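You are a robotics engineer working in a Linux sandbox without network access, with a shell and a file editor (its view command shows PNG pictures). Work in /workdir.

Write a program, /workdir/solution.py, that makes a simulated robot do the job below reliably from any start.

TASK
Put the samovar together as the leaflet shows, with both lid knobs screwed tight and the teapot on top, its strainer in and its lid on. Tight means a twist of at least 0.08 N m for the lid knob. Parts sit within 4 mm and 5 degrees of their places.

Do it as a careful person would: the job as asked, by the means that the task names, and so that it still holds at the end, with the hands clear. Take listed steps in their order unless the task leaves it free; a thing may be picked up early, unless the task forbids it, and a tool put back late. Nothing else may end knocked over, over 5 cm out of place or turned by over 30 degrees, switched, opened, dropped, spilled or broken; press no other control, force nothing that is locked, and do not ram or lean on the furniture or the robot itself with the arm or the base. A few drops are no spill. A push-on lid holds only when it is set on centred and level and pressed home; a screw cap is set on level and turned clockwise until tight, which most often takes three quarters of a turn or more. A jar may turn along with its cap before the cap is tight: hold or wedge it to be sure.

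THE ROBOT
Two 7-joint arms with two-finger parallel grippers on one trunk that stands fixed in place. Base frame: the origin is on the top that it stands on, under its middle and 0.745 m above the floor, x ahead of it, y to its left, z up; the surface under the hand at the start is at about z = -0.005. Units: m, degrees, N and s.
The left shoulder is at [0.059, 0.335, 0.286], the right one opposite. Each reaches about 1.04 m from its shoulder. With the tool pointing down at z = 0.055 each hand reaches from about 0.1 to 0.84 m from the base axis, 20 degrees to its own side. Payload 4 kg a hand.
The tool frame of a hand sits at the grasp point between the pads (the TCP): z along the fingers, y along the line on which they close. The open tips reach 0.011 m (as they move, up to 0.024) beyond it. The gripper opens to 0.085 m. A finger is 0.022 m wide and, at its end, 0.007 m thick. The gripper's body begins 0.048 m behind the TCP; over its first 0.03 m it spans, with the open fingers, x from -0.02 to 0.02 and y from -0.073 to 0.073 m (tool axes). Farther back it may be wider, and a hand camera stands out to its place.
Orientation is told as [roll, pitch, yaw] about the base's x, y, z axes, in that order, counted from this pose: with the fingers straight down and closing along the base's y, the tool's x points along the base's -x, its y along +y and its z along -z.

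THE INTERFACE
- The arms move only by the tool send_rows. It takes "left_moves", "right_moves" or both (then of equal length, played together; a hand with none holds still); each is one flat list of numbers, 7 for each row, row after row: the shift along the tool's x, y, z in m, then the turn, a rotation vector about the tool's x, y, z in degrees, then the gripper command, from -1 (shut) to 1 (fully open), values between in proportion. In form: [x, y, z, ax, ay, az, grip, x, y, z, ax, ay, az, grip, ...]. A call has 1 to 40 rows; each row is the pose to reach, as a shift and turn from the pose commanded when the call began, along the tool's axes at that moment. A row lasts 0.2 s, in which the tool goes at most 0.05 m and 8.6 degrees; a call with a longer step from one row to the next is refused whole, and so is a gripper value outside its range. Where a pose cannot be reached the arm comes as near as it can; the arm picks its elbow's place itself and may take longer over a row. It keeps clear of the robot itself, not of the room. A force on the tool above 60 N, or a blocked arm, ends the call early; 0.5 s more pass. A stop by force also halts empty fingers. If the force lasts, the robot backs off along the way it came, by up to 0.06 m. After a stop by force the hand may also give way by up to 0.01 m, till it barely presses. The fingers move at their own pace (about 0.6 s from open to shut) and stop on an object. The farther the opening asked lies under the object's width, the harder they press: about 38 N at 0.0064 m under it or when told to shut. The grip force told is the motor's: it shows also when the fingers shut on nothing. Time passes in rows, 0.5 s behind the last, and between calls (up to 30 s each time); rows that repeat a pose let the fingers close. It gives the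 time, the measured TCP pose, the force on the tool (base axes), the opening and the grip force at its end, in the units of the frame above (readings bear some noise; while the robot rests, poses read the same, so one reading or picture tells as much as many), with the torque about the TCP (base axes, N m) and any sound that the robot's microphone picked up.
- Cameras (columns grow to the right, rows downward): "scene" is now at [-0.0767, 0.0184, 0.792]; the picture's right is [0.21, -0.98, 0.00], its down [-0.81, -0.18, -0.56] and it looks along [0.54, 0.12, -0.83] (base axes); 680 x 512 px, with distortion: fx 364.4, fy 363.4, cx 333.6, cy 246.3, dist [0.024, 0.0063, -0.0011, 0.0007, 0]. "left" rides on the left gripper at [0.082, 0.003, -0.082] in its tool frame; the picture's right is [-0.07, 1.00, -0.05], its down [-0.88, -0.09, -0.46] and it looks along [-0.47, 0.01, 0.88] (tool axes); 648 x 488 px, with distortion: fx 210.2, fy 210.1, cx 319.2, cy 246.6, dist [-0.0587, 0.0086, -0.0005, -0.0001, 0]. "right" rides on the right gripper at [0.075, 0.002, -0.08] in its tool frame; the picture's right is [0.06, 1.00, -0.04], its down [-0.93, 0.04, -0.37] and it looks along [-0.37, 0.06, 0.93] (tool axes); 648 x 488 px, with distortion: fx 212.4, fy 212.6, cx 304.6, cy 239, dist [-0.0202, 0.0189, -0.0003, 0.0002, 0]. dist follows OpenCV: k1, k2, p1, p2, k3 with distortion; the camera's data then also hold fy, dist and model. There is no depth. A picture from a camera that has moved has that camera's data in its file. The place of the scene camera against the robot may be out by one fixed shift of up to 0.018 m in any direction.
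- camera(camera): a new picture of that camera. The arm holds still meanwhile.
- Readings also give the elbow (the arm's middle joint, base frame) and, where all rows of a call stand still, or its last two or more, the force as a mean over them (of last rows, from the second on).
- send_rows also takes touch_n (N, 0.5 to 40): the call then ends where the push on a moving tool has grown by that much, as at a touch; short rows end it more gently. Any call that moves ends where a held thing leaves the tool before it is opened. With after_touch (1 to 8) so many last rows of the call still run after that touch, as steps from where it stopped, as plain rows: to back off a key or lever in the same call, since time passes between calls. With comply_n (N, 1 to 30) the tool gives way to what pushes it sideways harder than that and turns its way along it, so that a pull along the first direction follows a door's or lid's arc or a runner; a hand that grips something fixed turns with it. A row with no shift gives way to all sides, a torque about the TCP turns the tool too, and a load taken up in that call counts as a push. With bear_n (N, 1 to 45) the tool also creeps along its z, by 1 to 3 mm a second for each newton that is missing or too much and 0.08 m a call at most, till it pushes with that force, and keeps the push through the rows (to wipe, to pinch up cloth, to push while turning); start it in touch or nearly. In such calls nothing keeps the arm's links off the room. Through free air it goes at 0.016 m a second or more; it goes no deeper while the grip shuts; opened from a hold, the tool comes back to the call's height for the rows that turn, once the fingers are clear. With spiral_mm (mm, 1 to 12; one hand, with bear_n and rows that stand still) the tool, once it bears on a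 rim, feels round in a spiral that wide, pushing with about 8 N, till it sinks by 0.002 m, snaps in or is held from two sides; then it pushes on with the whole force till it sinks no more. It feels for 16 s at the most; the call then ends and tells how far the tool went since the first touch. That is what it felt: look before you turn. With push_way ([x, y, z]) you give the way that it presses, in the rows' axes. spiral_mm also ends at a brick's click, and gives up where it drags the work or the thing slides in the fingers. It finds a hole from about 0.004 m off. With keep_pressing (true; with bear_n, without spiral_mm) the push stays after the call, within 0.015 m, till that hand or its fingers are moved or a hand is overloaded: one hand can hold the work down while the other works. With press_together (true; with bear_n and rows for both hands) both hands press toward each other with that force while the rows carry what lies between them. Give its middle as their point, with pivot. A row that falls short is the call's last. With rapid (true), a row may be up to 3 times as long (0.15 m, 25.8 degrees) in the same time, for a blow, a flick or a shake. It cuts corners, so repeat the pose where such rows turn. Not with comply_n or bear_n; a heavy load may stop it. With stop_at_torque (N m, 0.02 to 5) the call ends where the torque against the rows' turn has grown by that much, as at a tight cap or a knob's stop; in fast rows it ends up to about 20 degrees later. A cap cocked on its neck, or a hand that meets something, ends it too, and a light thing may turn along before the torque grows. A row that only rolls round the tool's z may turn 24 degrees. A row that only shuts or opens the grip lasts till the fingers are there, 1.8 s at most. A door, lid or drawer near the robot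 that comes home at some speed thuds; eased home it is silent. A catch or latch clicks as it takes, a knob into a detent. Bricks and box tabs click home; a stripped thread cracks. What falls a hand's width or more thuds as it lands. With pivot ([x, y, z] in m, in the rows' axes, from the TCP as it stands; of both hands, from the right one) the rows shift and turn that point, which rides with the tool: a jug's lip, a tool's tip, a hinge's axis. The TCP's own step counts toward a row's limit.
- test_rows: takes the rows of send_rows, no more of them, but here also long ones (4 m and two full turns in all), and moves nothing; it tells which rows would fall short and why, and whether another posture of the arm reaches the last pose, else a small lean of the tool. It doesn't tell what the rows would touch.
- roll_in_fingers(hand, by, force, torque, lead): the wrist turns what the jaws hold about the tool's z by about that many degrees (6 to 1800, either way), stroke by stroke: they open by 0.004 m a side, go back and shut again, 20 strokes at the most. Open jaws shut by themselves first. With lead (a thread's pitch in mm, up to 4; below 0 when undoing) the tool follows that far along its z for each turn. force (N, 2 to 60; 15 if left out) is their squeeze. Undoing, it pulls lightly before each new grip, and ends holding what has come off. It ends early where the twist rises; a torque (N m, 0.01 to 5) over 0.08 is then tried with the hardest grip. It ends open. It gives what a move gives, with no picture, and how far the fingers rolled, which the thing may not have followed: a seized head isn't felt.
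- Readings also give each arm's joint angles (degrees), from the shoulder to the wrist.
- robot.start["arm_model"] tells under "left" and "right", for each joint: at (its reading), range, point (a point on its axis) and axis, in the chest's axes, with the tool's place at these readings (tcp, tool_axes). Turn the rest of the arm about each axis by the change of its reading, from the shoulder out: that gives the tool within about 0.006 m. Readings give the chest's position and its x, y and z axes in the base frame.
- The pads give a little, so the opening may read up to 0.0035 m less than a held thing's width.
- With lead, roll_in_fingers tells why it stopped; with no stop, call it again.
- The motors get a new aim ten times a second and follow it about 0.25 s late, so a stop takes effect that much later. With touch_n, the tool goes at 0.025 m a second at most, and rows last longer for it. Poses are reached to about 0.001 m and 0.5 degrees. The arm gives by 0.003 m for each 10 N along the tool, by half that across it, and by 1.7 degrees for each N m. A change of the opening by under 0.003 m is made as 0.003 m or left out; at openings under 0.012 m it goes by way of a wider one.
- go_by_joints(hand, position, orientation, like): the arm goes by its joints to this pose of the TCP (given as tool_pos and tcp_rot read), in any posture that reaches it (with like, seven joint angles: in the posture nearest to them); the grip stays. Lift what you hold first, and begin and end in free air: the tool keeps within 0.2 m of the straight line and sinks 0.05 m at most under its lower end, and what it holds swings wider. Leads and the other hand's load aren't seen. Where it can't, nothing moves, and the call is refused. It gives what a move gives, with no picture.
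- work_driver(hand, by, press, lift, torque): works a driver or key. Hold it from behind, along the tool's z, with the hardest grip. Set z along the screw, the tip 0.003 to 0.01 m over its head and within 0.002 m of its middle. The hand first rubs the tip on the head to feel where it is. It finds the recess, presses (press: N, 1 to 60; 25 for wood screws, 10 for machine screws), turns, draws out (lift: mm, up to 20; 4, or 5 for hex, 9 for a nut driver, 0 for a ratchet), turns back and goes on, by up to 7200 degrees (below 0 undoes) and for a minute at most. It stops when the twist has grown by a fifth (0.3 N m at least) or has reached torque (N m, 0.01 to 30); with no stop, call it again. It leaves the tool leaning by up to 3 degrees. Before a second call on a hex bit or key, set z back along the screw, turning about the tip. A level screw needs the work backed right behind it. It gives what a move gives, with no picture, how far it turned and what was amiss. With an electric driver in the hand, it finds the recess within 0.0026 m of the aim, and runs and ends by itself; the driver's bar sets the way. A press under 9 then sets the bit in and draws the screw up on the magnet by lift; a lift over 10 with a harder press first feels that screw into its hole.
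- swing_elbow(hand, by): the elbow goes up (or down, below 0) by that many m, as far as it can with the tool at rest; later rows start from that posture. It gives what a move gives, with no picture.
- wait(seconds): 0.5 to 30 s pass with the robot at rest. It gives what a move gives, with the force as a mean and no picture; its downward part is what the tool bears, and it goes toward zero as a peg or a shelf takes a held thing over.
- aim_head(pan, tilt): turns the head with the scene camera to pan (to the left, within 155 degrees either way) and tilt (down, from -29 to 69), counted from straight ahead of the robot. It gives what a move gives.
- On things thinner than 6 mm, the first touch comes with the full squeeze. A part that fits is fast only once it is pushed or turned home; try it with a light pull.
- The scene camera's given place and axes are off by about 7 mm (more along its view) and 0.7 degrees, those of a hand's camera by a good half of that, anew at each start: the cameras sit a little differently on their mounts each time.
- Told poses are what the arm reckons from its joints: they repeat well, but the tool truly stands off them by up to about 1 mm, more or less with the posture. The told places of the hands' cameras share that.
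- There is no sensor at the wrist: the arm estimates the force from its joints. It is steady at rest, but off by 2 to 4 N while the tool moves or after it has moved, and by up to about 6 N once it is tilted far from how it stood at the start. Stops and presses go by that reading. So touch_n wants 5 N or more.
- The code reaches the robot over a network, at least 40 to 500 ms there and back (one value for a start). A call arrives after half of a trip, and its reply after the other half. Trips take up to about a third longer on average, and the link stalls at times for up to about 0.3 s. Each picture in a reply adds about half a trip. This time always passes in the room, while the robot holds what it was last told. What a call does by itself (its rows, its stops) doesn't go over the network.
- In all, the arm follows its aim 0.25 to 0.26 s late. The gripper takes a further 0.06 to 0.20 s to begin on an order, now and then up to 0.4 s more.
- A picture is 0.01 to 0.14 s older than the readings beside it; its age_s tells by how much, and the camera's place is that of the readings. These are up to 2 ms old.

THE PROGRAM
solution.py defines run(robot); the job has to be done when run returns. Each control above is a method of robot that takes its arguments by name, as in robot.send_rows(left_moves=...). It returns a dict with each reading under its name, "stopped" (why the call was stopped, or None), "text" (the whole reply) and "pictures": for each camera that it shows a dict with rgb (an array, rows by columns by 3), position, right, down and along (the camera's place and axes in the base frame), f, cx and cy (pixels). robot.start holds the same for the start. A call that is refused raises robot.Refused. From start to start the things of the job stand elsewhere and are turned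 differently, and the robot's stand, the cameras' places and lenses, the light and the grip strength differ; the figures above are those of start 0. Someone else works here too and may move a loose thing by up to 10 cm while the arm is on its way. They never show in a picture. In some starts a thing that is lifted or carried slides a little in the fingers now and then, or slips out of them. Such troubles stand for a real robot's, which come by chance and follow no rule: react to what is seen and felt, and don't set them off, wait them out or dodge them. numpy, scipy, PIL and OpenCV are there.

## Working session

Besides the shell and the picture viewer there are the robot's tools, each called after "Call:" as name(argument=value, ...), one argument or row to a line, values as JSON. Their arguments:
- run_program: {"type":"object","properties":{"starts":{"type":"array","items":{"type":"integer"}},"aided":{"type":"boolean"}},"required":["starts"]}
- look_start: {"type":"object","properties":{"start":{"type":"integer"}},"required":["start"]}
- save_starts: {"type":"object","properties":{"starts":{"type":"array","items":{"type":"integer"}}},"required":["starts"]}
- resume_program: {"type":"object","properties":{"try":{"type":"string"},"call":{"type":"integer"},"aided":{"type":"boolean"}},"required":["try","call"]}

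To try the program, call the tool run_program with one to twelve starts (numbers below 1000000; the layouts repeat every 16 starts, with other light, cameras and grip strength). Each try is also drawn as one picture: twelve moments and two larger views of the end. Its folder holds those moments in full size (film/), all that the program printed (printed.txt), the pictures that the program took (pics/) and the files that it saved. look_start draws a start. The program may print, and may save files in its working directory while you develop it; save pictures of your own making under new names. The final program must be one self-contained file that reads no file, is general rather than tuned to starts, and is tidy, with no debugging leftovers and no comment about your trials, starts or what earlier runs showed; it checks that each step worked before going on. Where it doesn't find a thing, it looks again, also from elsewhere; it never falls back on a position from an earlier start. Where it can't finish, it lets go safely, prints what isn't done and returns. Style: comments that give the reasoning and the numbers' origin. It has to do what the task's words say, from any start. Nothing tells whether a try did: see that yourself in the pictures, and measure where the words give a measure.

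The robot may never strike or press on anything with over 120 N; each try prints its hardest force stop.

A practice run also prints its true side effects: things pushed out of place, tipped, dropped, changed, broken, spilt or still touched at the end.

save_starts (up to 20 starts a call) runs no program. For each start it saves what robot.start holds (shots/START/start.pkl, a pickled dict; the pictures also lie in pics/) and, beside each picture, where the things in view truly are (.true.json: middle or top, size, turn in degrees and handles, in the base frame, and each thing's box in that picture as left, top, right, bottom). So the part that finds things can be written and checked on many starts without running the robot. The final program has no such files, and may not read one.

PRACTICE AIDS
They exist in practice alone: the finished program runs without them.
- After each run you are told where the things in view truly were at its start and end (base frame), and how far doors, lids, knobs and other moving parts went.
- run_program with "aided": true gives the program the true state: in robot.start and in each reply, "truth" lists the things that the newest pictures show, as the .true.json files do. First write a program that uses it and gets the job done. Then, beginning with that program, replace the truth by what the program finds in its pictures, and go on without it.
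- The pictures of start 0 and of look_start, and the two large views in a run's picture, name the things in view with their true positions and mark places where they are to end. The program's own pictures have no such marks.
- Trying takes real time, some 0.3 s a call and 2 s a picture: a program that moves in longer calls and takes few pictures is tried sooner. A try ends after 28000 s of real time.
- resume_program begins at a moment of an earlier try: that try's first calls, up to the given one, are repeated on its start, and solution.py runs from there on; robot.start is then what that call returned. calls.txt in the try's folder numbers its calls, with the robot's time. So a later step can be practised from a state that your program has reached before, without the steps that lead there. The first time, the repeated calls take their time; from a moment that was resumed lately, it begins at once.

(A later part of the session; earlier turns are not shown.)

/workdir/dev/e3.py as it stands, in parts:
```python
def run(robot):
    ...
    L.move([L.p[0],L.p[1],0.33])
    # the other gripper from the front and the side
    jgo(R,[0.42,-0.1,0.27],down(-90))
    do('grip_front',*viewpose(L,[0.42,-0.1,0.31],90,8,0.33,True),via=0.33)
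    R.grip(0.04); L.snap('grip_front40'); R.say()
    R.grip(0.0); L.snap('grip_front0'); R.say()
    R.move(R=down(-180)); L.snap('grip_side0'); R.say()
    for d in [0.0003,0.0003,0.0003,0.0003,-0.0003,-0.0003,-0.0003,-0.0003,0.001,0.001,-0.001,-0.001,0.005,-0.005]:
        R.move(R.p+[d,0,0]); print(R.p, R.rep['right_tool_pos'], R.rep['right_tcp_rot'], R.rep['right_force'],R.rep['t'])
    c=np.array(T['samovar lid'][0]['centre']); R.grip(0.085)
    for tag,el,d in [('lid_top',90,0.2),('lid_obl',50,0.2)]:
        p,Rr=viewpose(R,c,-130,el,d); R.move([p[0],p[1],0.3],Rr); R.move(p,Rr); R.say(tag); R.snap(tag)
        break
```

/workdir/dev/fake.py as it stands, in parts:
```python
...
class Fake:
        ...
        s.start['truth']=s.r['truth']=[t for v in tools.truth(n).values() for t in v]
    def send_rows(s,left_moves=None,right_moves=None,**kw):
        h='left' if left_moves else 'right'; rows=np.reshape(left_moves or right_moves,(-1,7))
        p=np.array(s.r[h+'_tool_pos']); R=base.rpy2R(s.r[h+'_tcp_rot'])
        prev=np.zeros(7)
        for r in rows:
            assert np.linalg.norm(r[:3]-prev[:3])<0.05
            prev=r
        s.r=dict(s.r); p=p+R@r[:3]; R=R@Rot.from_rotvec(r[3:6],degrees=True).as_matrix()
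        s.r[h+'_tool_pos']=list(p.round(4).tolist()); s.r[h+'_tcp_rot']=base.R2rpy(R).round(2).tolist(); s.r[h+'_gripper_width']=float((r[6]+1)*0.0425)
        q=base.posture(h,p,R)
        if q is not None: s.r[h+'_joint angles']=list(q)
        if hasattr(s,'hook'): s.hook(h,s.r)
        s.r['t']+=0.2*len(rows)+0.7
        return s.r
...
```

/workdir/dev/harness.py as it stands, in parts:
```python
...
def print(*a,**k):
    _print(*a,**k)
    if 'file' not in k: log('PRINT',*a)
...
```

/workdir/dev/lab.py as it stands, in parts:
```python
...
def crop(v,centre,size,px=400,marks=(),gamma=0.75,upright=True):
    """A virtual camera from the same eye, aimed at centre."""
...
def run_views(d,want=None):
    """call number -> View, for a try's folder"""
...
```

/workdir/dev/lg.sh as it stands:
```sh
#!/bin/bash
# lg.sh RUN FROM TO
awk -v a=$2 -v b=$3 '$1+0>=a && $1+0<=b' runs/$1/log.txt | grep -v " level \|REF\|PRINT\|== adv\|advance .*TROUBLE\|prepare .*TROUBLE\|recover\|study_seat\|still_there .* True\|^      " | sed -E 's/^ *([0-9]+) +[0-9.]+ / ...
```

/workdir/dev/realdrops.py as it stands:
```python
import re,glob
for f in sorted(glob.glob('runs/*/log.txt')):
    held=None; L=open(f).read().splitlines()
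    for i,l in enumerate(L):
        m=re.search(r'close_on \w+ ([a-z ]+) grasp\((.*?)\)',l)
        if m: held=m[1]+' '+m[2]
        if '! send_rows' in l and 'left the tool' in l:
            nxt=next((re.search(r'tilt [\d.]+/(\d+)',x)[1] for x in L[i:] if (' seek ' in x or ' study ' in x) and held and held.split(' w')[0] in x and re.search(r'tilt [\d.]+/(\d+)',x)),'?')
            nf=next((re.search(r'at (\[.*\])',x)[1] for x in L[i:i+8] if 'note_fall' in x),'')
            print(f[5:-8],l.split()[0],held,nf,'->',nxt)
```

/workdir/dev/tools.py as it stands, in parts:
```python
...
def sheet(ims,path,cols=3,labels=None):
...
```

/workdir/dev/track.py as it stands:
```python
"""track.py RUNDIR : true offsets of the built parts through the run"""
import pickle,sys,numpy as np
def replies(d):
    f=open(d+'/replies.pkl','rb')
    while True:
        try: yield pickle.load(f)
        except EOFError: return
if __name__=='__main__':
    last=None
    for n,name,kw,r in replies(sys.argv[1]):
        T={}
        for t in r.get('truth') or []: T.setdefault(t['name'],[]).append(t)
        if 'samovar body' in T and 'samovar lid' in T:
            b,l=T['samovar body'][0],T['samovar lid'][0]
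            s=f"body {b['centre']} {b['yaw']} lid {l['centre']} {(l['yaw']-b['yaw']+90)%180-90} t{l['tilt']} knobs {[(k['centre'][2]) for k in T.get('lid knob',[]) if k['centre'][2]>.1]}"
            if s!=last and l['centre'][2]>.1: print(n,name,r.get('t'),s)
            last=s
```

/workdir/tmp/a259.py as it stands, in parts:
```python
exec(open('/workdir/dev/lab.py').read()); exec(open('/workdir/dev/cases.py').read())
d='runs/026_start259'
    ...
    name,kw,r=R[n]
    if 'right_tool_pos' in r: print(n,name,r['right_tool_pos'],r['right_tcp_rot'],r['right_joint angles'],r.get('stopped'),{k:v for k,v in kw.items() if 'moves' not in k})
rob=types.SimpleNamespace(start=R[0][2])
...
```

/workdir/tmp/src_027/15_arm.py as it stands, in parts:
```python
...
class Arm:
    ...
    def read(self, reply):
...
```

Call:
run_program(
  starts=[259,272,273,274,276,277,279,280,281,283,285,287],
  aided=true,
)

```text
start 259: the program ran to its end; ended at 887 s after 458 calls; force stops 0; side effects: none; picture: runs/027_start259/film.png
truly, at the start (base frame, m): tap handle middle [0.553, 0.068, 0.032], turned 119.0 degrees; samovar lid middle [0.657, -0.214, 0.018], turned -42.0 degrees; samovar crown middle [0.324, 0.173, 0.025], turned 128.0 degrees; dotted teapot middle [0.235, 0.049, 0.036], turned 121.0 degrees; tea strainer middle [0.573, -0.126, 0.02], turned -147.0 degrees; teapot lid middle [0.141, 0.271, 0.006], turned -133.0 degrees; lid knob middle [0.692, 0.001, 0.013], turned -144.0 degrees; lid knob middle [0.791, -0.116, 0.013], turned 132.0 degrees; samovar body middle [0.437, -0.033, 0.08], turned 141.0 degrees; wooden block middle [0.436, 0.133, 0.01], turned -129.0 degrees; samovar leaflet middle [0.446, -0.411, 0.124], turned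 134.0 degrees; blue board middle [0.452, -0.014, -0.004], turned 141.0 degrees
truly, at the end (base frame, m): tap handle middle [0.491, 0.034, 0.104], turned 141.0 degrees; samovar lid middle [0.415, -0.06, 0.171], turned -41.0 degrees; samovar crown middle [0.415, -0.06, 0.188], turned 71.0 degrees; dotted teapot middle [0.415, -0.061, 0.233], turned 141.0 degrees; tea strainer middle [0.415, -0.06, 0.259], turned -21.0 degrees; teapot lid middle [0.415, -0.058, 0.286], turned -171.0 degrees; lid knob middle [0.462, -0.1, 0.179], turned 96.0 degrees; lid knob middle [0.368, -0.02, 0.179], turned 78.0 degrees; gherkin middle [0.114, -0.587, 0.16], turned -109.0 degrees; gherkin middle [0.101, -0.614, 0.159], turned -149.0 degrees; open gherkin jar middle [0.094, -0.594, 0.171], turned 171.0 degrees; gherkin middle [0.087, -0.575, 0.162], turned -69.0 degrees; gherkin middle [0.075, -0.601, 0.157], turned 171.0 degrees; samovar leaflet middle [0.446, -0.411, 0.124], turned 134.0 degrees
Trouble: the right arm stopped: stopped in row 1 (right hand): the held thing left the tool; the commanded pose is now the measured one.
The samovar is put together.

start 272: the program ran to its end; ended at 814 s after 440 calls; force stops 0; side effects: none; picture: runs/027_start272/film.png
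truly, at the start (base frame, m): tap handle middle [0.54, 0.147, 0.036], turned -46.0 degrees; samovar lid middle [0.594, -0.205, 0.022], turned -84.0 degrees; samovar crown middle [0.356, 0.2, 0.029], turned 123.0 degrees; dotted teapot middle [0.191, 0.15, 0.04], turned -57.0 degrees; tea strainer middle [0.752, -0.142, 0.023], turned -84.0 degrees; teapot lid middle [0.172, 0.331, 0.009], turned 66.0 degrees; lid knob middle [0.678, -0.006, 0.016], turned 121.0 degrees; lid knob middle [0.722, -0.064, 0.016], turned -151.0 degrees; samovar body middle [0.432, -0.006, 0.084], turned 138.0 degrees; wooden block middle [0.44, 0.16, 0.014], turned -132.0 degrees; blue board middle [0.448, 0.012, -0.001], turned 138.0 degrees; samovar leaflet middle [0.471, -0.428, 0.128], turned 136.0 degrees
truly, at the end (base frame, m): tap handle middle [0.489, 0.058, 0.108], turned -42.0 degrees; samovar lid middle [0.408, -0.031, 0.175], turned -42.0 degrees; samovar crown middle [0.409, -0.032, 0.192], turned 85.0 degrees; dotted teapot middle [0.408, -0.033, 0.237], turned 138.0 degrees; tea strainer middle [0.409, -0.034, 0.262], turned -59.0 degrees; teapot lid middle [0.41, -0.034, 0.289], turned -170.0 degrees; lid knob middle [0.362, 0.01, 0.182], turned -24.0 degrees; lid knob middle [0.454, -0.073, 0.182], turned -129.0 degrees; gherkin middle [0.111, -0.59, 0.162], turned -77.0 degrees; open gherkin jar middle [0.09, -0.591, 0.174], turned -117.0 degrees; gherkin middle [0.09, -0.57, 0.164], turned -37.0 degrees; samovar leaflet middle [0.471, -0.428, 0.128], turned 136.0 degrees; gherkin middle [0.033, -0.588, 0.156], turned -132.0 degrees; gherkin middle [0.018, -0.563, 0.16], turned -12.0 degrees
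Trouble: the lid knob is not where it was.
The samovar is put together.

start 273: the program ran to its end; ended at 1069 s after 592 calls; force stops 0; side effects: none; picture: runs/027_start273/film.png
truly, at the start (base frame, m): tap handle middle [0.472, 0.164, 0.037], turned 127.0 degrees; samovar lid middle [0.673, -0.271, 0.023], turned 28.0 degrees; samovar crown middle [0.364, 0.186, 0.03], turned 39.0 degrees; dotted teapot middle [0.157, 0.07, 0.041], turned -39.0 degrees; tea strainer middle [0.793, -0.129, 0.024], turned -155.0 degrees; teapot lid middle [0.193, 0.224, 0.019], turned -59.0 degrees; lid knob middle [0.6, 0.012, 0.017], turned 59.0 degrees; lid knob middle [0.519, 0.113, 0.017], turned 87.0 degrees; samovar body middle [0.43, -0.04, 0.085], turned 140.0 degrees; wooden block middle [0.431, 0.126, 0.015], turned -130.0 degrees; blue board middle [0.445, -0.022, 0.0], turned 140.0 degrees; samovar leaflet middle [0.41, -0.475, 0.128], turned 147.0 degrees
truly, at the end (base frame, m): tap handle middle [0.485, 0.025, 0.109], turned 140.0 degrees; samovar lid middle [0.406, -0.067, 0.176], turned 140.0 degrees; samovar crown middle [0.406, -0.067, 0.193], turned -93.0 degrees; dotted teapot middle [0.407, -0.066, 0.238], turned 140.0 degrees; tea strainer middle [0.407, -0.066, 0.263], turned -143.0 degrees; teapot lid middle [0.406, -0.067, 0.29], turned -32.0 degrees; lid knob middle [0.453, -0.107, 0.183], turned -147.0 degrees; lid knob middle [0.358, -0.027, 0.183], turned -145.0 degrees; gherkin middle [0.082, -0.623, 0.163], turned -90.0 degrees; samovar leaflet middle [0.41, -0.475, 0.128], turned 147.0 degrees; gherkin middle [0.065, -0.599, 0.165], turned -50.0 degrees; open gherkin jar middle [0.062, -0.619, 0.175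], turned -130.0 degrees; gherkin middle [0.058, -0.64, 0.162], turned -130.0 degrees; gherkin middle [0.041, -0.615, 0.166], turned -10.0 degrees
Trouble: the right arm stopped: stopped in row 4 (right hand): the held thing left the tool; the commanded pose is now the measured one.
Trouble: the right arm stopped: stopped in row 4 (right hand): the held thing left the tool; the commanded pose is now the measured one.
Trouble: the right arm stopped: stopped in row 4 (right hand): the held thing left the tool; the commanded pose is now the measured one.
Trouble: the right arm stopped: stopped in row 4 (right hand): the held thing left the tool; the commanded pose is now the measured one.
Trouble: the right arm stopped: stopped in row 4 (right hand): the held thing left the tool; the commanded pose is now the measured one.
The samovar is put together.

start 274: the program ran to its end; ended at 1069 s after 480 calls; force stops 0; side effects: none; picture: runs/027_start274/film.png
truly, at the start (base frame, m): tap handle middle [0.516, 0.159, 0.032], turned -39.0 degrees; samovar lid middle [0.53, -0.218, 0.018], turned -35.0 degrees; samovar crown middle [0.34, 0.215, 0.025], turned 107.0 degrees; dotted teapot middle [0.175, 0.123, 0.036], turned -60.0 degrees; tea strainer middle [0.719, -0.163, 0.019], turned 169.0 degrees; teapot lid middle [0.299, 0.402, 0.011], turned 174.0 degrees; lid knob middle [0.604, 0.087, 0.006], turned 74.0 degrees; lid knob middle [0.633, 0.027, 0.012], turned 8.0 degrees; wooden block middle [0.442, 0.18, 0.01], turned -141.0 degrees; samovar body middle [0.407, 0.017, 0.08], turned 129.0 degrees; blue board middle [0.426, 0.032, -0.005], turned 129.0 degrees; samovar leaflet middle [0.377, -0.399, 0.123], turned 127.0 degrees
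truly, at the end (base frame, m): tap handle middle [0.475, 0.07, 0.104], turned -51.0 degrees; samovar lid middle [0.379, -0.004, 0.171], turned -53.0 degrees; samovar crown middle [0.38, -0.005, 0.188], turned 128.0 degrees; dotted teapot middle [0.379, -0.003, 0.233], turned 128.0 degrees; tea strainer middle [0.379, -0.003, 0.258], turned -161.0 degrees; teapot lid middle [0.378, -0.002, 0.285], turned 121.0 degrees; lid knob middle [0.417, -0.054, 0.178], turned 118.0 degrees; lid knob middle [0.342, 0.045, 0.178], turned 9.0 degrees; samovar leaflet middle [0.377, -0.399, 0.123], turned 127.0 degrees
Trouble: the left arm stopped: stopped in row 4 (left hand): the held thing left the tool; the commanded pose is now the measured one.
Trouble: the left arm stopped: stopped in row 16 (left hand): the held thing left the tool; the commanded pose is now the measured one.
The samovar is put together.

start 276: the program ran to its end; ended at 885 s after 457 calls; force stops 0; side effects: none; picture: runs/027_start276/film.png
truly, at the start (base frame, m): tap handle middle [0.575, 0.045, 0.032], turned -48.0 degrees; samovar lid middle [0.567, -0.243, 0.018], turned -20.0 degrees; samovar crown middle [0.388, 0.23, 0.025], turned -110.0 degrees; dotted teapot middle [0.19, 0.118, 0.036], turned -40.0 degrees; tea strainer middle [0.299, 0.31, 0.02], turned -148.0 degrees; teapot lid middle [0.646, -0.064, 0.015], turned 11.0 degrees; lid knob middle [0.55, 0.073, 0.013], turned -120.0 degrees; lid knob middle [0.736, -0.207, 0.013], turned 127.0 degrees; samovar body middle [0.428, -0.025, 0.08], turned 132.0 degrees; blue board middle [0.446, -0.009, -0.004], turned 132.0 degrees; wooden block middle [0.455, 0.139, 0.01], turned -138.0 degrees; samovar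 leaflet middle [0.391, -0.42, 0.124], turned 127.0 degrees
truly, at the end (base frame, m): tap handle middle [0.493, 0.032, 0.104], turned -49.0 degrees; samovar lid middle [0.402, -0.048, 0.171], turned -50.0 degrees; samovar crown middle [0.403, -0.049, 0.188], turned 172.0 degrees; dotted teapot middle [0.402, -0.047, 0.233], turned 131.0 degrees; tea strainer middle [0.403, -0.048, 0.259], turned -174.0 degrees; teapot lid middle [0.403, -0.048, 0.286], turned 27.0 degrees; lid knob middle [0.442, -0.096, 0.179], turned 70.0 degrees; lid knob middle [0.363, -0.001, 0.179], turned -19.0 degrees; samovar leaflet middle [0.391, -0.42, 0.124], turned 127.0 degrees; gherkin middle [-0.005, -0.548, 0.159], turned -98.0 degrees
Trouble: the lid knob is not where it was.
The samovar is put together.

start 277: the program ran to its end; ended at 781 s after 393 calls; force stops 0; side effects: none; picture: runs/027_start277/film.png
truly, at the start (base frame, m): tap handle middle [0.462, 0.138, 0.036], turned -128.0 degrees; samovar lid middle [0.585, -0.199, 0.022], turned -98.0 degrees; samovar crown middle [0.335, 0.208, 0.029], turned -56.0 degrees; dotted teapot middle [0.197, 0.084, 0.04], turned -172.0 degrees; tea strainer middle [0.141, 0.149, 0.023], turned -112.0 degrees; teapot lid middle [0.757, -0.122, 0.018], turned -110.0 degrees; lid knob middle [0.56, 0.055, 0.016], turned 35.0 degrees; lid knob middle [0.544, 0.152, 0.007], turned 68.0 degrees; samovar body middle [0.415, -0.034, 0.084], turned 137.0 degrees; blue board middle [0.432, -0.017, -0.001], turned 137.0 degrees; wooden block middle [0.426, 0.132, 0.014], turned -133.0 degrees
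truly, at the end (base frame, m): tap handle middle [0.474, 0.029, 0.108], turned 138.0 degrees; samovar lid middle [0.391, -0.06, 0.175], turned -45.0 degrees; samovar crown middle [0.39, -0.06, 0.192], turned -136.0 degrees; dotted teapot middle [0.39, -0.059, 0.237], turned 137.0 degrees; tea strainer middle [0.39, -0.058, 0.262], turned -127.0 degrees; teapot lid middle [0.39, -0.058, 0.289], turned -90.0 degrees; lid knob middle [0.347, -0.016, 0.182], turned -149.0 degrees; lid knob middle [0.435, -0.103, 0.182], turned -81.0 degrees; samovar leaflet middle [0.396, -0.471, 0.127], turned 120.0 degrees; gherkin middle [0.036, -0.597, 0.162], turned -93.0 degrees; gherkin middle [0.021, -0.572, 0.164], turned -53.0 degrees; open gherkin jar middle [0.016, -0.592, 0.174], turned -133.0 degrees; gherkin middle [0.011, -0.612, 0.161], turned -133.0 degrees; gherkin middle [-0.004, -0.587, 0.165], turned -13.0 degrees
The samovar is put together.

start 279: the program ran to its end; ended at 958 s after 487 calls; force stops 0; side effects: none; picture: runs/027_start279/film.png
truly, at the start (base frame, m): tap handle middle [0.45, 0.318, 0.038], turned -154.0 degrees; samovar lid middle [0.764, 0.062, 0.024], turned 70.0 degrees; samovar crown middle [0.325, 0.238, 0.031], turned -115.0 degrees; dotted teapot middle [0.247, 0.113, 0.042], turned -178.0 degrees; tea strainer middle [0.196, 0.308, 0.025], turned 76.0 degrees; teapot lid middle [0.856, 0.256, 0.02], turned 41.0 degrees; lid knob middle [0.643, 0.259, 0.018], turned -152.0 degrees; lid knob middle [0.787, 0.28, 0.018], turned -129.0 degrees; samovar body middle [0.51, 0.133, 0.086], turned 175.0 degrees; blue board middle [0.512, 0.157, 0.001], turned 175.0 degrees; wooden block middle [0.417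, 0.271, 0.016], turned -95.0 degrees
truly, at the end (base frame, m): tap handle middle [0.518, 0.219, 0.11], turned 175.0 degrees; samovar lid middle [0.507, 0.096, 0.177], turned -6.0 degrees; samovar crown middle [0.508, 0.096, 0.194], turned -145.0 degrees; dotted teapot middle [0.507, 0.095, 0.239], turned 175.0 degrees; tea strainer middle [0.508, 0.095, 0.264], turned -76.0 degrees; teapot lid middle [0.509, 0.094, 0.291], turned 7.0 degrees; lid knob middle [0.569, 0.09, 0.184], turned 86.0 degrees; lid knob middle [0.446, 0.103, 0.184], turned 89.0 degrees; gherkin middle [0.518, -0.561, 0.167], turned 25.0 degrees; tin lid middle [0.467, -0.667, 0.121], turned -95.0 degrees; gherkin middle [0.529, -0.533, 0.166], turned -15.0 degrees; open gherkin jar middle [0.537, -0.552, 0.176], turned -95.0 degrees; gherkin middle [0.545, -0.571, 0.163], turned -95.0 degrees; gherkin middle [0.556, -0.544, 0.164], turned -55.0 degrees
Trouble: the left arm stopped: stopped in row 4 (left hand): the held thing left the tool; the commanded pose is now the measured one.
Trouble: the right arm stopped: stopped in row 3 (right hand): the held thing left the tool; the commanded pose is now the measured one.
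The samovar is put together.

start 280: the program ran to its end; ended at 1104 s after 462 calls; force stops 0; side effects: none; picture: runs/027_start280/film.png
truly, at the start (base frame, m): tap handle middle [0.249, 0.358, 0.023], turned 147.0 degrees; samovar lid middle [0.754, 0.089, 0.018], turned -35.0 degrees; samovar crown middle [0.28, 0.244, 0.025], turned 151.0 degrees; dotted teapot middle [0.276, 0.077, 0.036], turned -114.0 degrees; tea strainer middle [0.855, 0.303, 0.019], turned -130.0 degrees; teapot lid middle [0.122, 0.2, 0.005], turned -116.0 degrees; lid knob middle [0.478, 0.298, 0.012], turned 144.0 degrees; lid knob middle [0.536, 0.315, 0.012], turned -150.0 degrees; samovar body middle [0.519, 0.145, 0.08], turned 177.0 degrees; wooden block middle [0.421, 0.28, 0.01], turned -93.0 degrees; blue board middle [0.52, 0.169, -0.005], turned 177.0 degrees
truly, at the end (base frame, m): tap handle middle [0.524, 0.231, 0.104], turned 177.0 degrees; samovar lid middle [0.517, 0.11, 0.171], turned -5.0 degrees; samovar crown middle [0.518, 0.111, 0.188], turned 107.0 degrees; dotted teapot middle [0.518, 0.111, 0.233], turned 177.0 degrees; tea strainer middle [0.518, 0.111, 0.258], turned -153.0 degrees; teapot lid middle [0.519, 0.112, 0.285], turned 75.0 degrees; lid knob middle [0.579, 0.105, 0.178], turned 86.0 degrees; lid knob middle [0.455, 0.115, 0.178], turned 85.0 degrees; gherkin middle [0.546, -0.548, 0.161], turned 27.0 degrees; tin lid middle [0.498, -0.656, 0.115], turned -93.0 degrees; gherkin middle [0.556, -0.521, 0.16], turned -13.0 degrees; open gherkin jar middle [0.564, -0.539, 0.17], turned -93.0 degrees; gherkin middle [0.573, -0.558, 0.157], turned -93.0 degrees; gherkin middle [0.583, -0.531, 0.158], turned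 -53.0 degrees
Trouble: the lid knob is not where it was.
The samovar is put together.

start 281: the program ran to its end; ended at 898 s after 404 calls; force stops 0; side effects: none; picture: runs/027_start281/film.png
truly, at the start (base frame, m): tap handle middle [0.576, -0.058, 0.035], turned -137.0 degrees; samovar lid middle [0.541, -0.33, 0.021], turned -46.0 degrees; samovar crown middle [0.307, 0.187, 0.028], turned -4.0 degrees; dotted teapot middle [0.157, 0.092, 0.039], turned -50.0 degrees; tea strainer middle [0.176, 0.258, 0.022], turned -39.0 degrees; teapot lid middle [0.657, -0.153, 0.017], turned -63.0 degrees; lid knob middle [0.505, 0.04, 0.015], turned 135.0 degrees; lid knob middle [0.703, -0.212, 0.015], turned 91.0 degrees; wooden block middle [0.383, 0.104, 0.013], turned -140.0 degrees; samovar body middle [0.353, -0.06, 0.083], turned 130.0 degrees; blue board middle [0.371, -0.044, -0.002], turned 130.0 degrees
truly, at the end (base frame, m): tap handle middle [0.418, -0.005, 0.107], turned -51.0 degrees; samovar lid middle [0.324, -0.082, 0.174], turned -50.0 degrees; samovar crown middle [0.325, -0.082, 0.191], turned -69.0 degrees; dotted teapot middle [0.325, -0.082, 0.236], turned 131.0 degrees; tea strainer middle [0.325, -0.082, 0.261], turned 57.0 degrees; teapot lid middle [0.325, -0.082, 0.288], turned -32.0 degrees; lid knob middle [0.284, -0.034, 0.181], turned -31.0 degrees; lid knob middle [0.364, -0.129, 0.181], turned -138.0 degrees; samovar leaflet middle [0.371, -0.497, 0.126], turned 128.0 degrees
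Trouble: the lid knob is not where it was.
The samovar is put together.

start 283: the program ran to its end; ended at 790 s after 419 calls; force stops 0; side effects: none; picture: runs/027_start283/film.png
truly, at the start (base frame, m): tap handle middle [0.525, 0.119, 0.038], turned -172.0 degrees; samovar lid middle [0.6, -0.2, 0.024], turned 57.0 degrees; samovar crown middle [0.382, 0.269, 0.031], turned 8.0 degrees; dotted teapot middle [0.223, 0.119, 0.042], turned 124.0 degrees; tea strainer middle [0.755, -0.141, 0.026], turned -130.0 degrees; teapot lid middle [0.279, 0.331, 0.021], turned 46.0 degrees; lid knob middle [0.664, 0.053, 0.012], turned 16.0 degrees; lid knob middle [0.704, -0.077, 0.019], turned 103.0 degrees; samovar body middle [0.425, -0.014, 0.086], turned 138.0 degrees; wooden block middle [0.434, 0.152, 0.016], turned -132.0 degrees; samovar leaflet middle [0.463, -0.447, 0.13], turned 143.0 degrees; blue board middle [0.441, 0.003, 0.002], turned 138.0 degrees
truly, at the end (base frame, m): tap handle middle [0.482, 0.049, 0.11], turned 137.0 degrees; samovar lid middle [0.401, -0.04, 0.177], turned 137.0 degrees; samovar crown middle [0.402, -0.04, 0.194], turned -51.0 degrees; dotted teapot middle [0.403, -0.039, 0.239], turned 138.0 degrees; tea strainer middle [0.403, -0.039, 0.265], turned -101.0 degrees; teapot lid middle [0.403, -0.039, 0.292], turned 15.0 degrees; lid knob middle [0.447, -0.082, 0.184], turned 121.0 degrees; lid knob middle [0.356, 0.002, 0.184], turned -8.0 degrees; gherkin middle [0.051, -0.581, 0.165], turned -92.0 degrees; samovar leaflet middle [0.463, -0.447, 0.13], turned 143.0 degrees; gherkin middle [0.035, -0.556, 0.166], turned -52.0 degrees; open gherkin jar middle [0.031, -0.576, 0.176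], turned -132.0 degrees; gherkin middle [0.01, -0.571, 0.168], turned -12.0 degrees
The samovar is put together.

start 285: the program ran to its end; ended at 894 s after 436 calls; force stops 0; side effects: none; picture: runs/027_start285/film.png
truly, at the start (base frame, m): tap handle middle [0.647, 0.037, 0.038], turned 71.0 degrees; samovar lid middle [0.588, -0.155, 0.024], turned 146.0 degrees; samovar crown middle [0.338, 0.276, 0.031], turned 81.0 degrees; dotted teapot middle [0.171, 0.115, 0.042], turned 126.0 degrees; tea strainer middle [0.497, 0.146, 0.026], turned -88.0 degrees; teapot lid middle [0.252, 0.345, 0.021], turned -141.0 degrees; lid knob middle [0.683, -0.012, 0.018], turned -118.0 degrees; lid knob middle [0.756, -0.123, 0.018], turned -166.0 degrees; samovar body middle [0.423, 0.004, 0.086], turned 139.0 degrees; wooden block middle [0.429, 0.17, 0.016], turned -131.0 degrees; blue board middle [0.439, 0.022, 0.002], turned 139.0 degrees; samovar leaflet middle [0.493, -0.416, 0.13], turned 140.0 degrees
truly, at the end (base frame, m): tap handle middle [0.479, 0.068, 0.11], turned 139.0 degrees; samovar lid middle [0.4, -0.023, 0.177], turned 138.0 degrees; samovar crown middle [0.4, -0.024, 0.194], turned 29.0 degrees; dotted teapot middle [0.4, -0.024, 0.239], turned 139.0 degrees; tea strainer middle [0.4, -0.025, 0.265], turned -106.0 degrees; teapot lid middle [0.4, -0.024, 0.292], turned -169.0 degrees; lid knob middle [0.354, 0.019, 0.184], turned 4.0 degrees; lid knob middle [0.446, -0.064, 0.184], turned 94.0 degrees; gherkin middle [0.058, -0.569, 0.165], turned -91.0 degrees; gherkin middle [0.042, -0.544, 0.166], turned -51.0 degrees; open gherkin jar middle [0.038, -0.565, 0.176], turned -131.0 degrees; gherkin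 middle [0.033, -0.585, 0.163], turned -131.0 degrees; samovar leaflet middle [0.493, -0.416, 0.13], turned 140.0 degrees; gherkin middle [0.018, -0.56, 0.168], turned -11.0 degrees
Trouble: the lid knob is not where it was.
The samovar is put together.

start 287: the program ran to its end; ended at 1946 s after 769 calls; force stops 0; side effects: none; picture: runs/027_start287/film.png
truly, at the start (base frame, m): tap handle middle [0.528, 0.117, 0.03], turned -104.0 degrees; samovar lid middle [0.56, -0.231, 0.025], turned 162.0 degrees; samovar crown middle [0.357, 0.192, 0.032], turned -108.0 degrees; dotted teapot middle [0.147, 0.063, 0.043], turned 113.0 degrees; tea strainer middle [0.722, -0.101, 0.026], turned -73.0 degrees; teapot lid middle [0.242, 0.277, 0.021], turned -30.0 degrees; lid knob middle [0.63, -0.069, 0.019], turned -136.0 degrees; lid knob middle [0.575, 0.049, 0.019], turned -127.0 degrees; samovar body middle [0.414, -0.052, 0.087], turned 140.0 degrees; wooden block middle [0.417, 0.115, 0.017], turned -130.0 degrees; blue board middle [0.429, -0.033, 0.002], turned 140.0 degrees; samovar leaflet middle [0.455, -0.44, 0.13], turned 137.0 degrees
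truly, at the end (base frame, m): tap handle middle [0.505, 0.085, 0.021], turned -128.0 degrees; samovar lid middle [0.56, -0.231, 0.025], turned 162.0 degrees; samovar crown middle [0.357, 0.192, 0.032], turned -108.0 degrees; dotted teapot middle [0.147, 0.063, 0.043], turned 113.0 degrees; tea strainer middle [0.722, -0.101, 0.026], turned -73.0 degrees; teapot lid middle [0.242, 0.277, 0.021], turned -30.0 degrees; lid knob middle [0.63, -0.069, 0.019], turned -136.0 degrees; lid knob middle [0.575, 0.049, 0.019], turned -127.0 degrees; gherkin middle [0.057, -0.629, 0.165], turned -90.0 degrees; samovar leaflet middle [0.455, -0.44, 0.13], turned 137.0 degrees; gherkin middle [0.041, -0.604, 0.167], turned -50.0 degrees; open gherkin jar middle [0.036, -0.625, 0.177], turned -130.0 degrees; gherkin middle [0.032, -0.645, 0.164], turned -130.0 degrees; gherkin middle [0.016, -0.621, 0.168], turned -10.0 degrees
Trouble: the right arm stopped: stopped in row 5 (right hand): the held thing left the tool; the commanded pose is now the measured one.
Trouble: the tap handle is not where it was.
Trouble: the tap handle is not where it was.
Trouble: the tap handle is not where it was.
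Trouble: the tap handle was not found.
Trouble: the tap handle is not where it was.
Trouble: the tap handle is not where it was.
Trouble: the tap handle was not found.
Trouble: the tap handle is not where it was.
Trouble: the tap handle was not found.
Trouble: the tap handle was not found.
Trouble: the tap handle was not found.
Trouble: no hand can take the tap handle where it lies.
Trouble: the tap handle is not where it was.
Trouble: the tap handle is not where it was.
Trouble: no hand can take the tap handle where it lies.
Trouble: the tap handle could not be put in its place.
Not done: tap handle, lid, lid knob, lid knob, crown, teapot, strainer, teapot lid.
```

```bash
cd /workdir && python3 dev/realdrops.py | grep "^02[4-7]"; dev/lg.sh 027_start287 40 330 | head -40
```

```text
024_start240 58 tap handle w0.0385 tilt 0 [0.4895 0.0575 0.1137] -> 101
024_start240 116 tap handle w0.021 tilt 110  -> 101
024_start241 240 lid knob w0.025 tilt 45 [ 0.6562 -0.02    0.126 ] -> 90
024_start245 255 lid knob w0.025 tilt 0 [ 0.6235 -0.0192  0.0483] -> 0
024_start248 196 lid w0.048 tilt 10 [0.7547 0.0886 0.0447] -> 0
024_start248 230 lid w0.048 tilt 10 [0.7544 0.088  0.1567] -> 0
024_start248 381 lid knob w0.025 tilt 90 [0.5489 0.3121 0.1179] -> 90
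026_start258 57 tap handle w0.0385 tilt 0 [0.4733 0.0715 0.1077] -> 101
026_start258 142 tap handle w0.021 tilt 55 [ 0.6414 -0.0359  0.1279] -> 101
026_start258 218 tap handle w0.021 tilt 60 [ 0.6298 -0.046   0.1226] -> 101
026_start264 172 lid knob w0.025 tilt 45 [0.7287 0.1616 0.1226] -> 90
026_start264 573 teapot lid w0.0145 tilt 0 [0.686  0.3007 0.0449] -> 0
026_start266 73 lid w0.048 tilt 0 [ 0.5975 -0.2149  0.0414] -> 0
026_start266 458 crown w0.0045 tilt 0 [0.3734 0.1998 0.0445] -> 0
026_start266 486 crown w0.0045 tilt 0 [0.399  0.1799 0.0441] -> 0
026_start270 538 lid knob w0.025 tilt 0 [ 0.5124 -0.0392  0.1747] -> 90
026_start270 593 lid knob w0.025 tilt 90 [ 0.5902 -0.0987  0.1193] -> 90
027_start259 55 tap handle w0.0385 tilt 0 [0.5533 0.0691 0.0465] -> 0
027_start273 347 crown w0.0045 tilt 0 [0.3632 0.186  0.0499] -> 0
027_start273 376 crown w0.0045 tilt 0 [0.3672 0.1861 0.0495] -> 0
027_start273 377 crown w0.0045 tilt 0 [0.3672 0.1861 0.0495] -> 0
027_start273 407 crown w0.0045 tilt 0 [0.4023 0.1288 0.1397] -> 0
027_start273 446 crown w0.0045 tilt 0 [0.456  0.1653 0.051 ] -> 0
027_start273 479 crown w0.0045 tilt 0 [0.4651 0.1612 0.0518] -> 0
027_start274 238 lid knob w0.025 tilt 45 [ 0.6154 -0.0133  0.0583] -> 90
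027_start274 269 lid knob w0.025 tilt 45 [ 0.6272 -0.0024  0.1083] -> 90
027_start279 77 lid w0.048 tilt 10 [0.7298 0.0626 0.1685] -> 0
027_start279 411 strainer w0.0535 tilt 15 [0.2448 0.302  0.0857] -> 0
027_start287 52 tap handle w0.006 tilt 0 [0.5183 0.0951 0.109 ] -> 72
43 study right tap handle -> err[-1. 0.2 0.7] tilt 0.1/0 yaw 0.5 at [0.527 0.117 0.03 ] like 0.80 
43 prepare tap handle -> plan(103 right grasp(w0.006 tilt 0) to [0.469 0.013 0.079] tilt 0) True 
49 close_on right tap handle grasp(w0.006 tilt 0) -> 0.006
52 ! send_rows stopped in row 5 (right hand): the held thing left the tool
53 note_fall tap handle -> at [0.5183 0.0951 0.109 ] 
97 seek tap handle -> err[-93.5 28.3 15.4] tilt 0.8/72 yaw 30.6 like 0.20 [31s]
108 study right tap handle -> err[-86.5 34.1 12.9] tilt 0.3/72 yaw 8.9 at [0.418 0.119 0.034] like 0.42 
108 prepare tap handle -> plan(103 right grasp(w0.006 tilt 0) to [0.469 0.013 0.079] tilt 0) True 
110 still_there tap handle False 3.7 mm like -0.00
161 seek tap handle -> err[-97.5 21.8 15.9] tilt 3.5/72 yaw 39.1 like 0.13 [32s]
172 study right tap handle -> err[-87.2 33.3 12.9] tilt 0.2/72 yaw 9.1 at [0.418 0.118 0.034] like 0.46 
172 prepare tap handle -> plan(100 right grasp(w0.0385 tilt 0) to [0.468 0.014 0.079] tilt 0) True 
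176 still_there tap handle False 6.2 mm like 0.09
223 seek tap handle -> err[-9.8 -8.6 0.3] tilt 0.8/72 yaw 4.1 like 0.15 [30s]
237 pin_askew tap handle False err[-9.8 -8.6 0.3] tilt 0.8/72 yaw 4.1 like 0.27
237 study right tap handle TROUBLE the tap handle is not where it was like 0.31
271 seek tap handle TROUBLE the tap handle was not found like 0.13
315 seek tap handle -> err[-93.1 16.8 12.2] tilt 1.2/72 yaw 0.3 like 0.12 [37s]
326 study left tap handle -> err[-83.6 24.7 9.6] tilt 0.1/72 yaw -79.9 at [0.421 0.109 0.03 ] like 0.41 
326 prepare tap handle -> plan(105 left grasp(w0.006 tilt 0) to [0.468 0.014 0.077] tilt 0) True 
328 still_there tap handle False 6.0 mm like 0.11
```

```bash
cd /workdir && export OMP_NUM_THREADS=1 OPENBLAS_NUM_THREADS=1 && dev/lg.sh 027_start273 330 520 | cut -c1-130; cat > tmp/a273.py <<'E'
exec(open('/workdir/dev/lab.py').read()); exec(open('/workdir/dev/cases.py').read())
d='runs/027_start273'
R={n:(name,kw,r) for n,name,kw,r in replies(d)}
for n in [*range(343,349),*range(372,379),*range(403,409),*range(442,448),*range(476,481)]:
    name,kw,r=R[n]
    if name=='send_rows': print(n,len(kw['right_moves'])//7,r['t'],r['right_tool_pos'],r['right_gripper_width'],r['right_finger_force'],r['right_force'],(r.get('stopped') or '')[:60],r.get('heard'))
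d='runs/027_start287'
V=run_views(d,range(223,238))
v=list(V.values()); T=[t for t in v[-1].truth if t['name']=='tap handle'][0]; print(T,list(V))
sheet([crop(x,np.array(T['centre']),0.12,450) for x in v],'tmp/x.png',2,[x.camera for x in v])
E
python3 tmp/a273.py
```

```text
333 pin_askew lid knob True err[0.5 0.1 0.3] tilt 0.6/0 like 0.86
333 inspect right lid knob -> tap:0.2/0.0 lid:1.2/0.1 lid:0.5/0.0 lid:0.3/-0.0 
339 study right crown -> err[-0.5 0.4 -0.9] tilt 0.1/0 at [0.363 0.186 0.029] like 0.84 
339 prepare crown -> plan(118 right grasp(w0.0045 tilt 0) to [ 0.406 -0.067 0.168] tilt 0) True 
345 close_on right crown grasp(w0.0045 tilt 0) -> 0.005
347 ! send_rows stopped in row 4 (right hand): the held thing left the tool
348 note_fall crown -> at [0.3632 0.186 0.0499] 
357 seek crown -> err[-0.1 -0.3 -1. ] tilt 0.2/0 like 0.45 
368 study right crown -> err[-0. -0.2 -0.3] tilt 0.4/0 at [0.367 0.186 0.029] like 0.81 
368 prepare crown -> plan(117 right grasp(w0.0045 tilt 0) to [ 0.406 -0.067 0.168] tilt 0) True 
374 close_on right crown grasp(w0.0045 tilt 0) -> 0.005
376 ! send_rows stopped in row 4 (right hand): the held thing left the tool
377 ! send_rows stopped in row 1 (right hand): the held thing left the tool
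377 note_fall crown -> at [0.3672 0.1861 0.0495] 
387 seek crown -> err[-0.4 0.2 -0.4] tilt 0.2/0 like 0.29 
398 study right crown -> err[-0.3 -0.2 -0.4] tilt 0.4/0 at [0.394 0.155 0.029] like 0.83 
398 prepare crown -> plan(117 right grasp(w0.0045 tilt 0) to [ 0.406 -0.067 0.168] tilt 0) True 
404 close_on right crown grasp(w0.0045 tilt 0) -> 0.004
407 ! send_rows stopped in row 4 (right hand): the held thing left the tool
408 note_fall crown -> at [0.4023 0.1288 0.1397] 
412 pin_askew tap handle True err[ 0.1 -0.5 0.8] tilt 1.3/0 yaw -0.6 like 0.64
412 inspect right tap handle -> tap:0.3/-0.5 lid:0.9/0.3 lid:0.9/0.0 lid:0.8/-0.0 
416 pin_askew lid True err[-0.2 0.1 -0.4] tilt 0.2/0 yaw -0.0 like 0.70
416 inspect right lid -> tap:0.6/0.1 lid:0.9/-0.0 lid:0.4/0.0 lid:0.4/0.0 
420 pin_askew lid knob True err[ 0.2 -0.2 -0.2] tilt 2.4/0 like 0.71
420 inspect right lid knob -> tap:0.9/-0.1 lid:0.8/0.3 lid:0.1/0.0 lid:0.7/0.0 
424 pin_askew lid knob True err[0.3 0.1 0.1] tilt 1.3/0 like 0.86
424 inspect right lid knob -> tap:0.2/0.4 lid:1.0/0.1 lid:0.5/-0.0 lid:0.3/-0.0 
431 seek crown -> err[0.1 0.8 0.3] tilt 0.3/0 like 0.72 
438 study right crown -> err[-0.2 0.2 -0.7] tilt 0.4/0 at [0.456 0.165 0.029] like 0.80 
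438 prepare crown -> plan(118 right grasp(w0.0045 tilt 0) to [ 0.406 -0.067 0.168] tilt 0) True 
444 close_on right crown grasp(w0.0045 tilt 0) -> 0.005
446 ! send_rows stopped in row 4 (right hand): the held thing left the tool
447 note_fall crown -> at [0.456 0.1653 0.051 ] 
460 seek crown -> err[ 0.3 0.1 -0.3] tilt 0.3/0 like 0.77 
471 study right crown -> err[-0.4 0.1 -0.5] tilt 0.3/0 at [0.466 0.161 0.029] like 0.82 
471 prepare crown -> plan(117 right grasp(w0.0045 tilt 0) to [ 0.406 -0.067 0.168] tilt 0) True 
477 close_on right crown grasp(w0.0045 tilt 0) -> 0.004
479 ! send_rows stopped in row 4 (right hand): the held thing left the tool
480 note_fall crown -> at [0.4651 0.1612 0.0518] 
489 seek crown -> err[-0.3 -0.8 0.5] tilt 0.4/0 like 0.74 
499 study right crown -> err[-0.8 -0.6 -0.5] tilt 0.4/0 at [0.47 0.162 0.029] like 0.82 
499 prepare crown -> plan(114 right grasp(w0.0045 tilt 0) to [ 0.406 -0.067 0.168] tilt 0) True 
505 close_on right crown grasp(w0.0045 tilt 0) -> 0.0043
509 check_hold right -> err[0. 0.9 0.5] tilt 0.2/0 like 0.73 moved [-1.2 0.2 0.1] [-0.1 0. -1. ] 
512 lower right 0.0340 -> -0.0000 off [0.2 0.8]
518 pin_askew crown True err[ 0.3 0.7 -0.9] tilt 1.2/0 like 0.78
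518 inspect right crown -> tap:0.5/-0.4 lid:0.9/-0.1 lid:0.5/-0.0 lid:0.4/-0.0 cro:0.5/-0.0 
343 12 680.6 [0.407, 0.1794, 0.0658] 0.0248 0.1 [-1.1, -1.2, 1.9]  None
345 2 682.2 [0.4072, 0.1792, 0.0658] 0.005 36.1 [-0.7, 0.2, 1.5]  None
347 4 683.7 [0.4072, 0.1787, 0.1114] 0.0 32.0 [-0.2, 0.6, -2.5] stopped in row 4 (right hand): the held thing left the tool; None
348 2 684.7 [0.4073, 0.1787, 0.1113] 0.0 31.9 [-0.2, 1.2, -1.2]  None
372 13 721.5 [0.394, 0.1501, 0.0653] 0.0245 0.1 [-1.2, 1.2, 0.7]  None
374 2 723.1 [0.394, 0.151, 0.0663] 0.005 36.8 [-1.3, 0.7, -0.4]  None
376 4 725.1 [0.3943, 0.1513, 0.1114] 0.0 31.5 [-0.4, -1.3, -1.1] stopped in row 4 (right hand): the held thing left the tool; None
377 2 725.7 [0.3942, 0.1512, 0.1111] 0.0 31.6 [-0.4, -1.1, -1.0] stopped in row 1 (right hand): the held thing left the tool; None
378 19 730.2 [0.3835, 0.1442, 0.3342] 0.0853 0.0 [-0.2, -2.0, -0.7]  None
404 2 769.4 [0.4372, 0.159, 0.066] 0.004 35.8 [1.2, 1.3, 1.2]  None
406 4 771.0 [0.4379, 0.1594, 0.1108] 0.004 35.7 [-0.9, -0.3, -2.7]  None
407 15 772.2 [0.446, 0.1235, 0.2011] 0.0 30.9 [-1.2, 0.8, -2.8] stopped in row 4 (right hand): the held thing left the tool; None
408 2 773.2 [0.4462, 0.1235, 0.2011] 0.0 31.4 [-1.5, 0.2, -2.9]  None
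442 12 827.5 [0.4952, 0.1448, 0.0657] 0.0248 0.1 [-1.3, 0.1, -0.1]  None
444 2 829.3 [0.4953, 0.145, 0.0662] 0.005 37.0 [-1.0, 0.5, 0.2]  None
446 4 830.8 [0.4952, 0.1451, 0.1129] 0.0 31.0 [-1.6, -0.7, -0.9] stopped in row 4 (right hand): the held thing left the tool; None
447 2 831.8 [0.4952, 0.1451, 0.1129] 0.0 31.3 [-2.1, -0.7, -0.2]  None
477 2 875.7 [0.509, 0.1676, 0.0656] 0.004 36.2 [-2.6, 0.9, 0.5]  None
479 4 877.1 [0.5093, 0.168, 0.1124] 0.0 31.4 [-0.9, -1.2, 0.3] stopped in row 4 (right hand): the held thing left the tool; None
480 2 878.1 [0.5091, 0.1679, 0.1126] 0.0 31.1 [-1.6, 0.4, -1.0]  None
{'name': 'tap handle', 'centre': [0.505, 0.085, 0.021], 'size': [0.038, 0.021, 0.064], 'yaw': -128.0, 'tilt': 72, 'foot_top_z': [-0.007, 0.05]} [223, 225, 227, 230, 234, 237]
```

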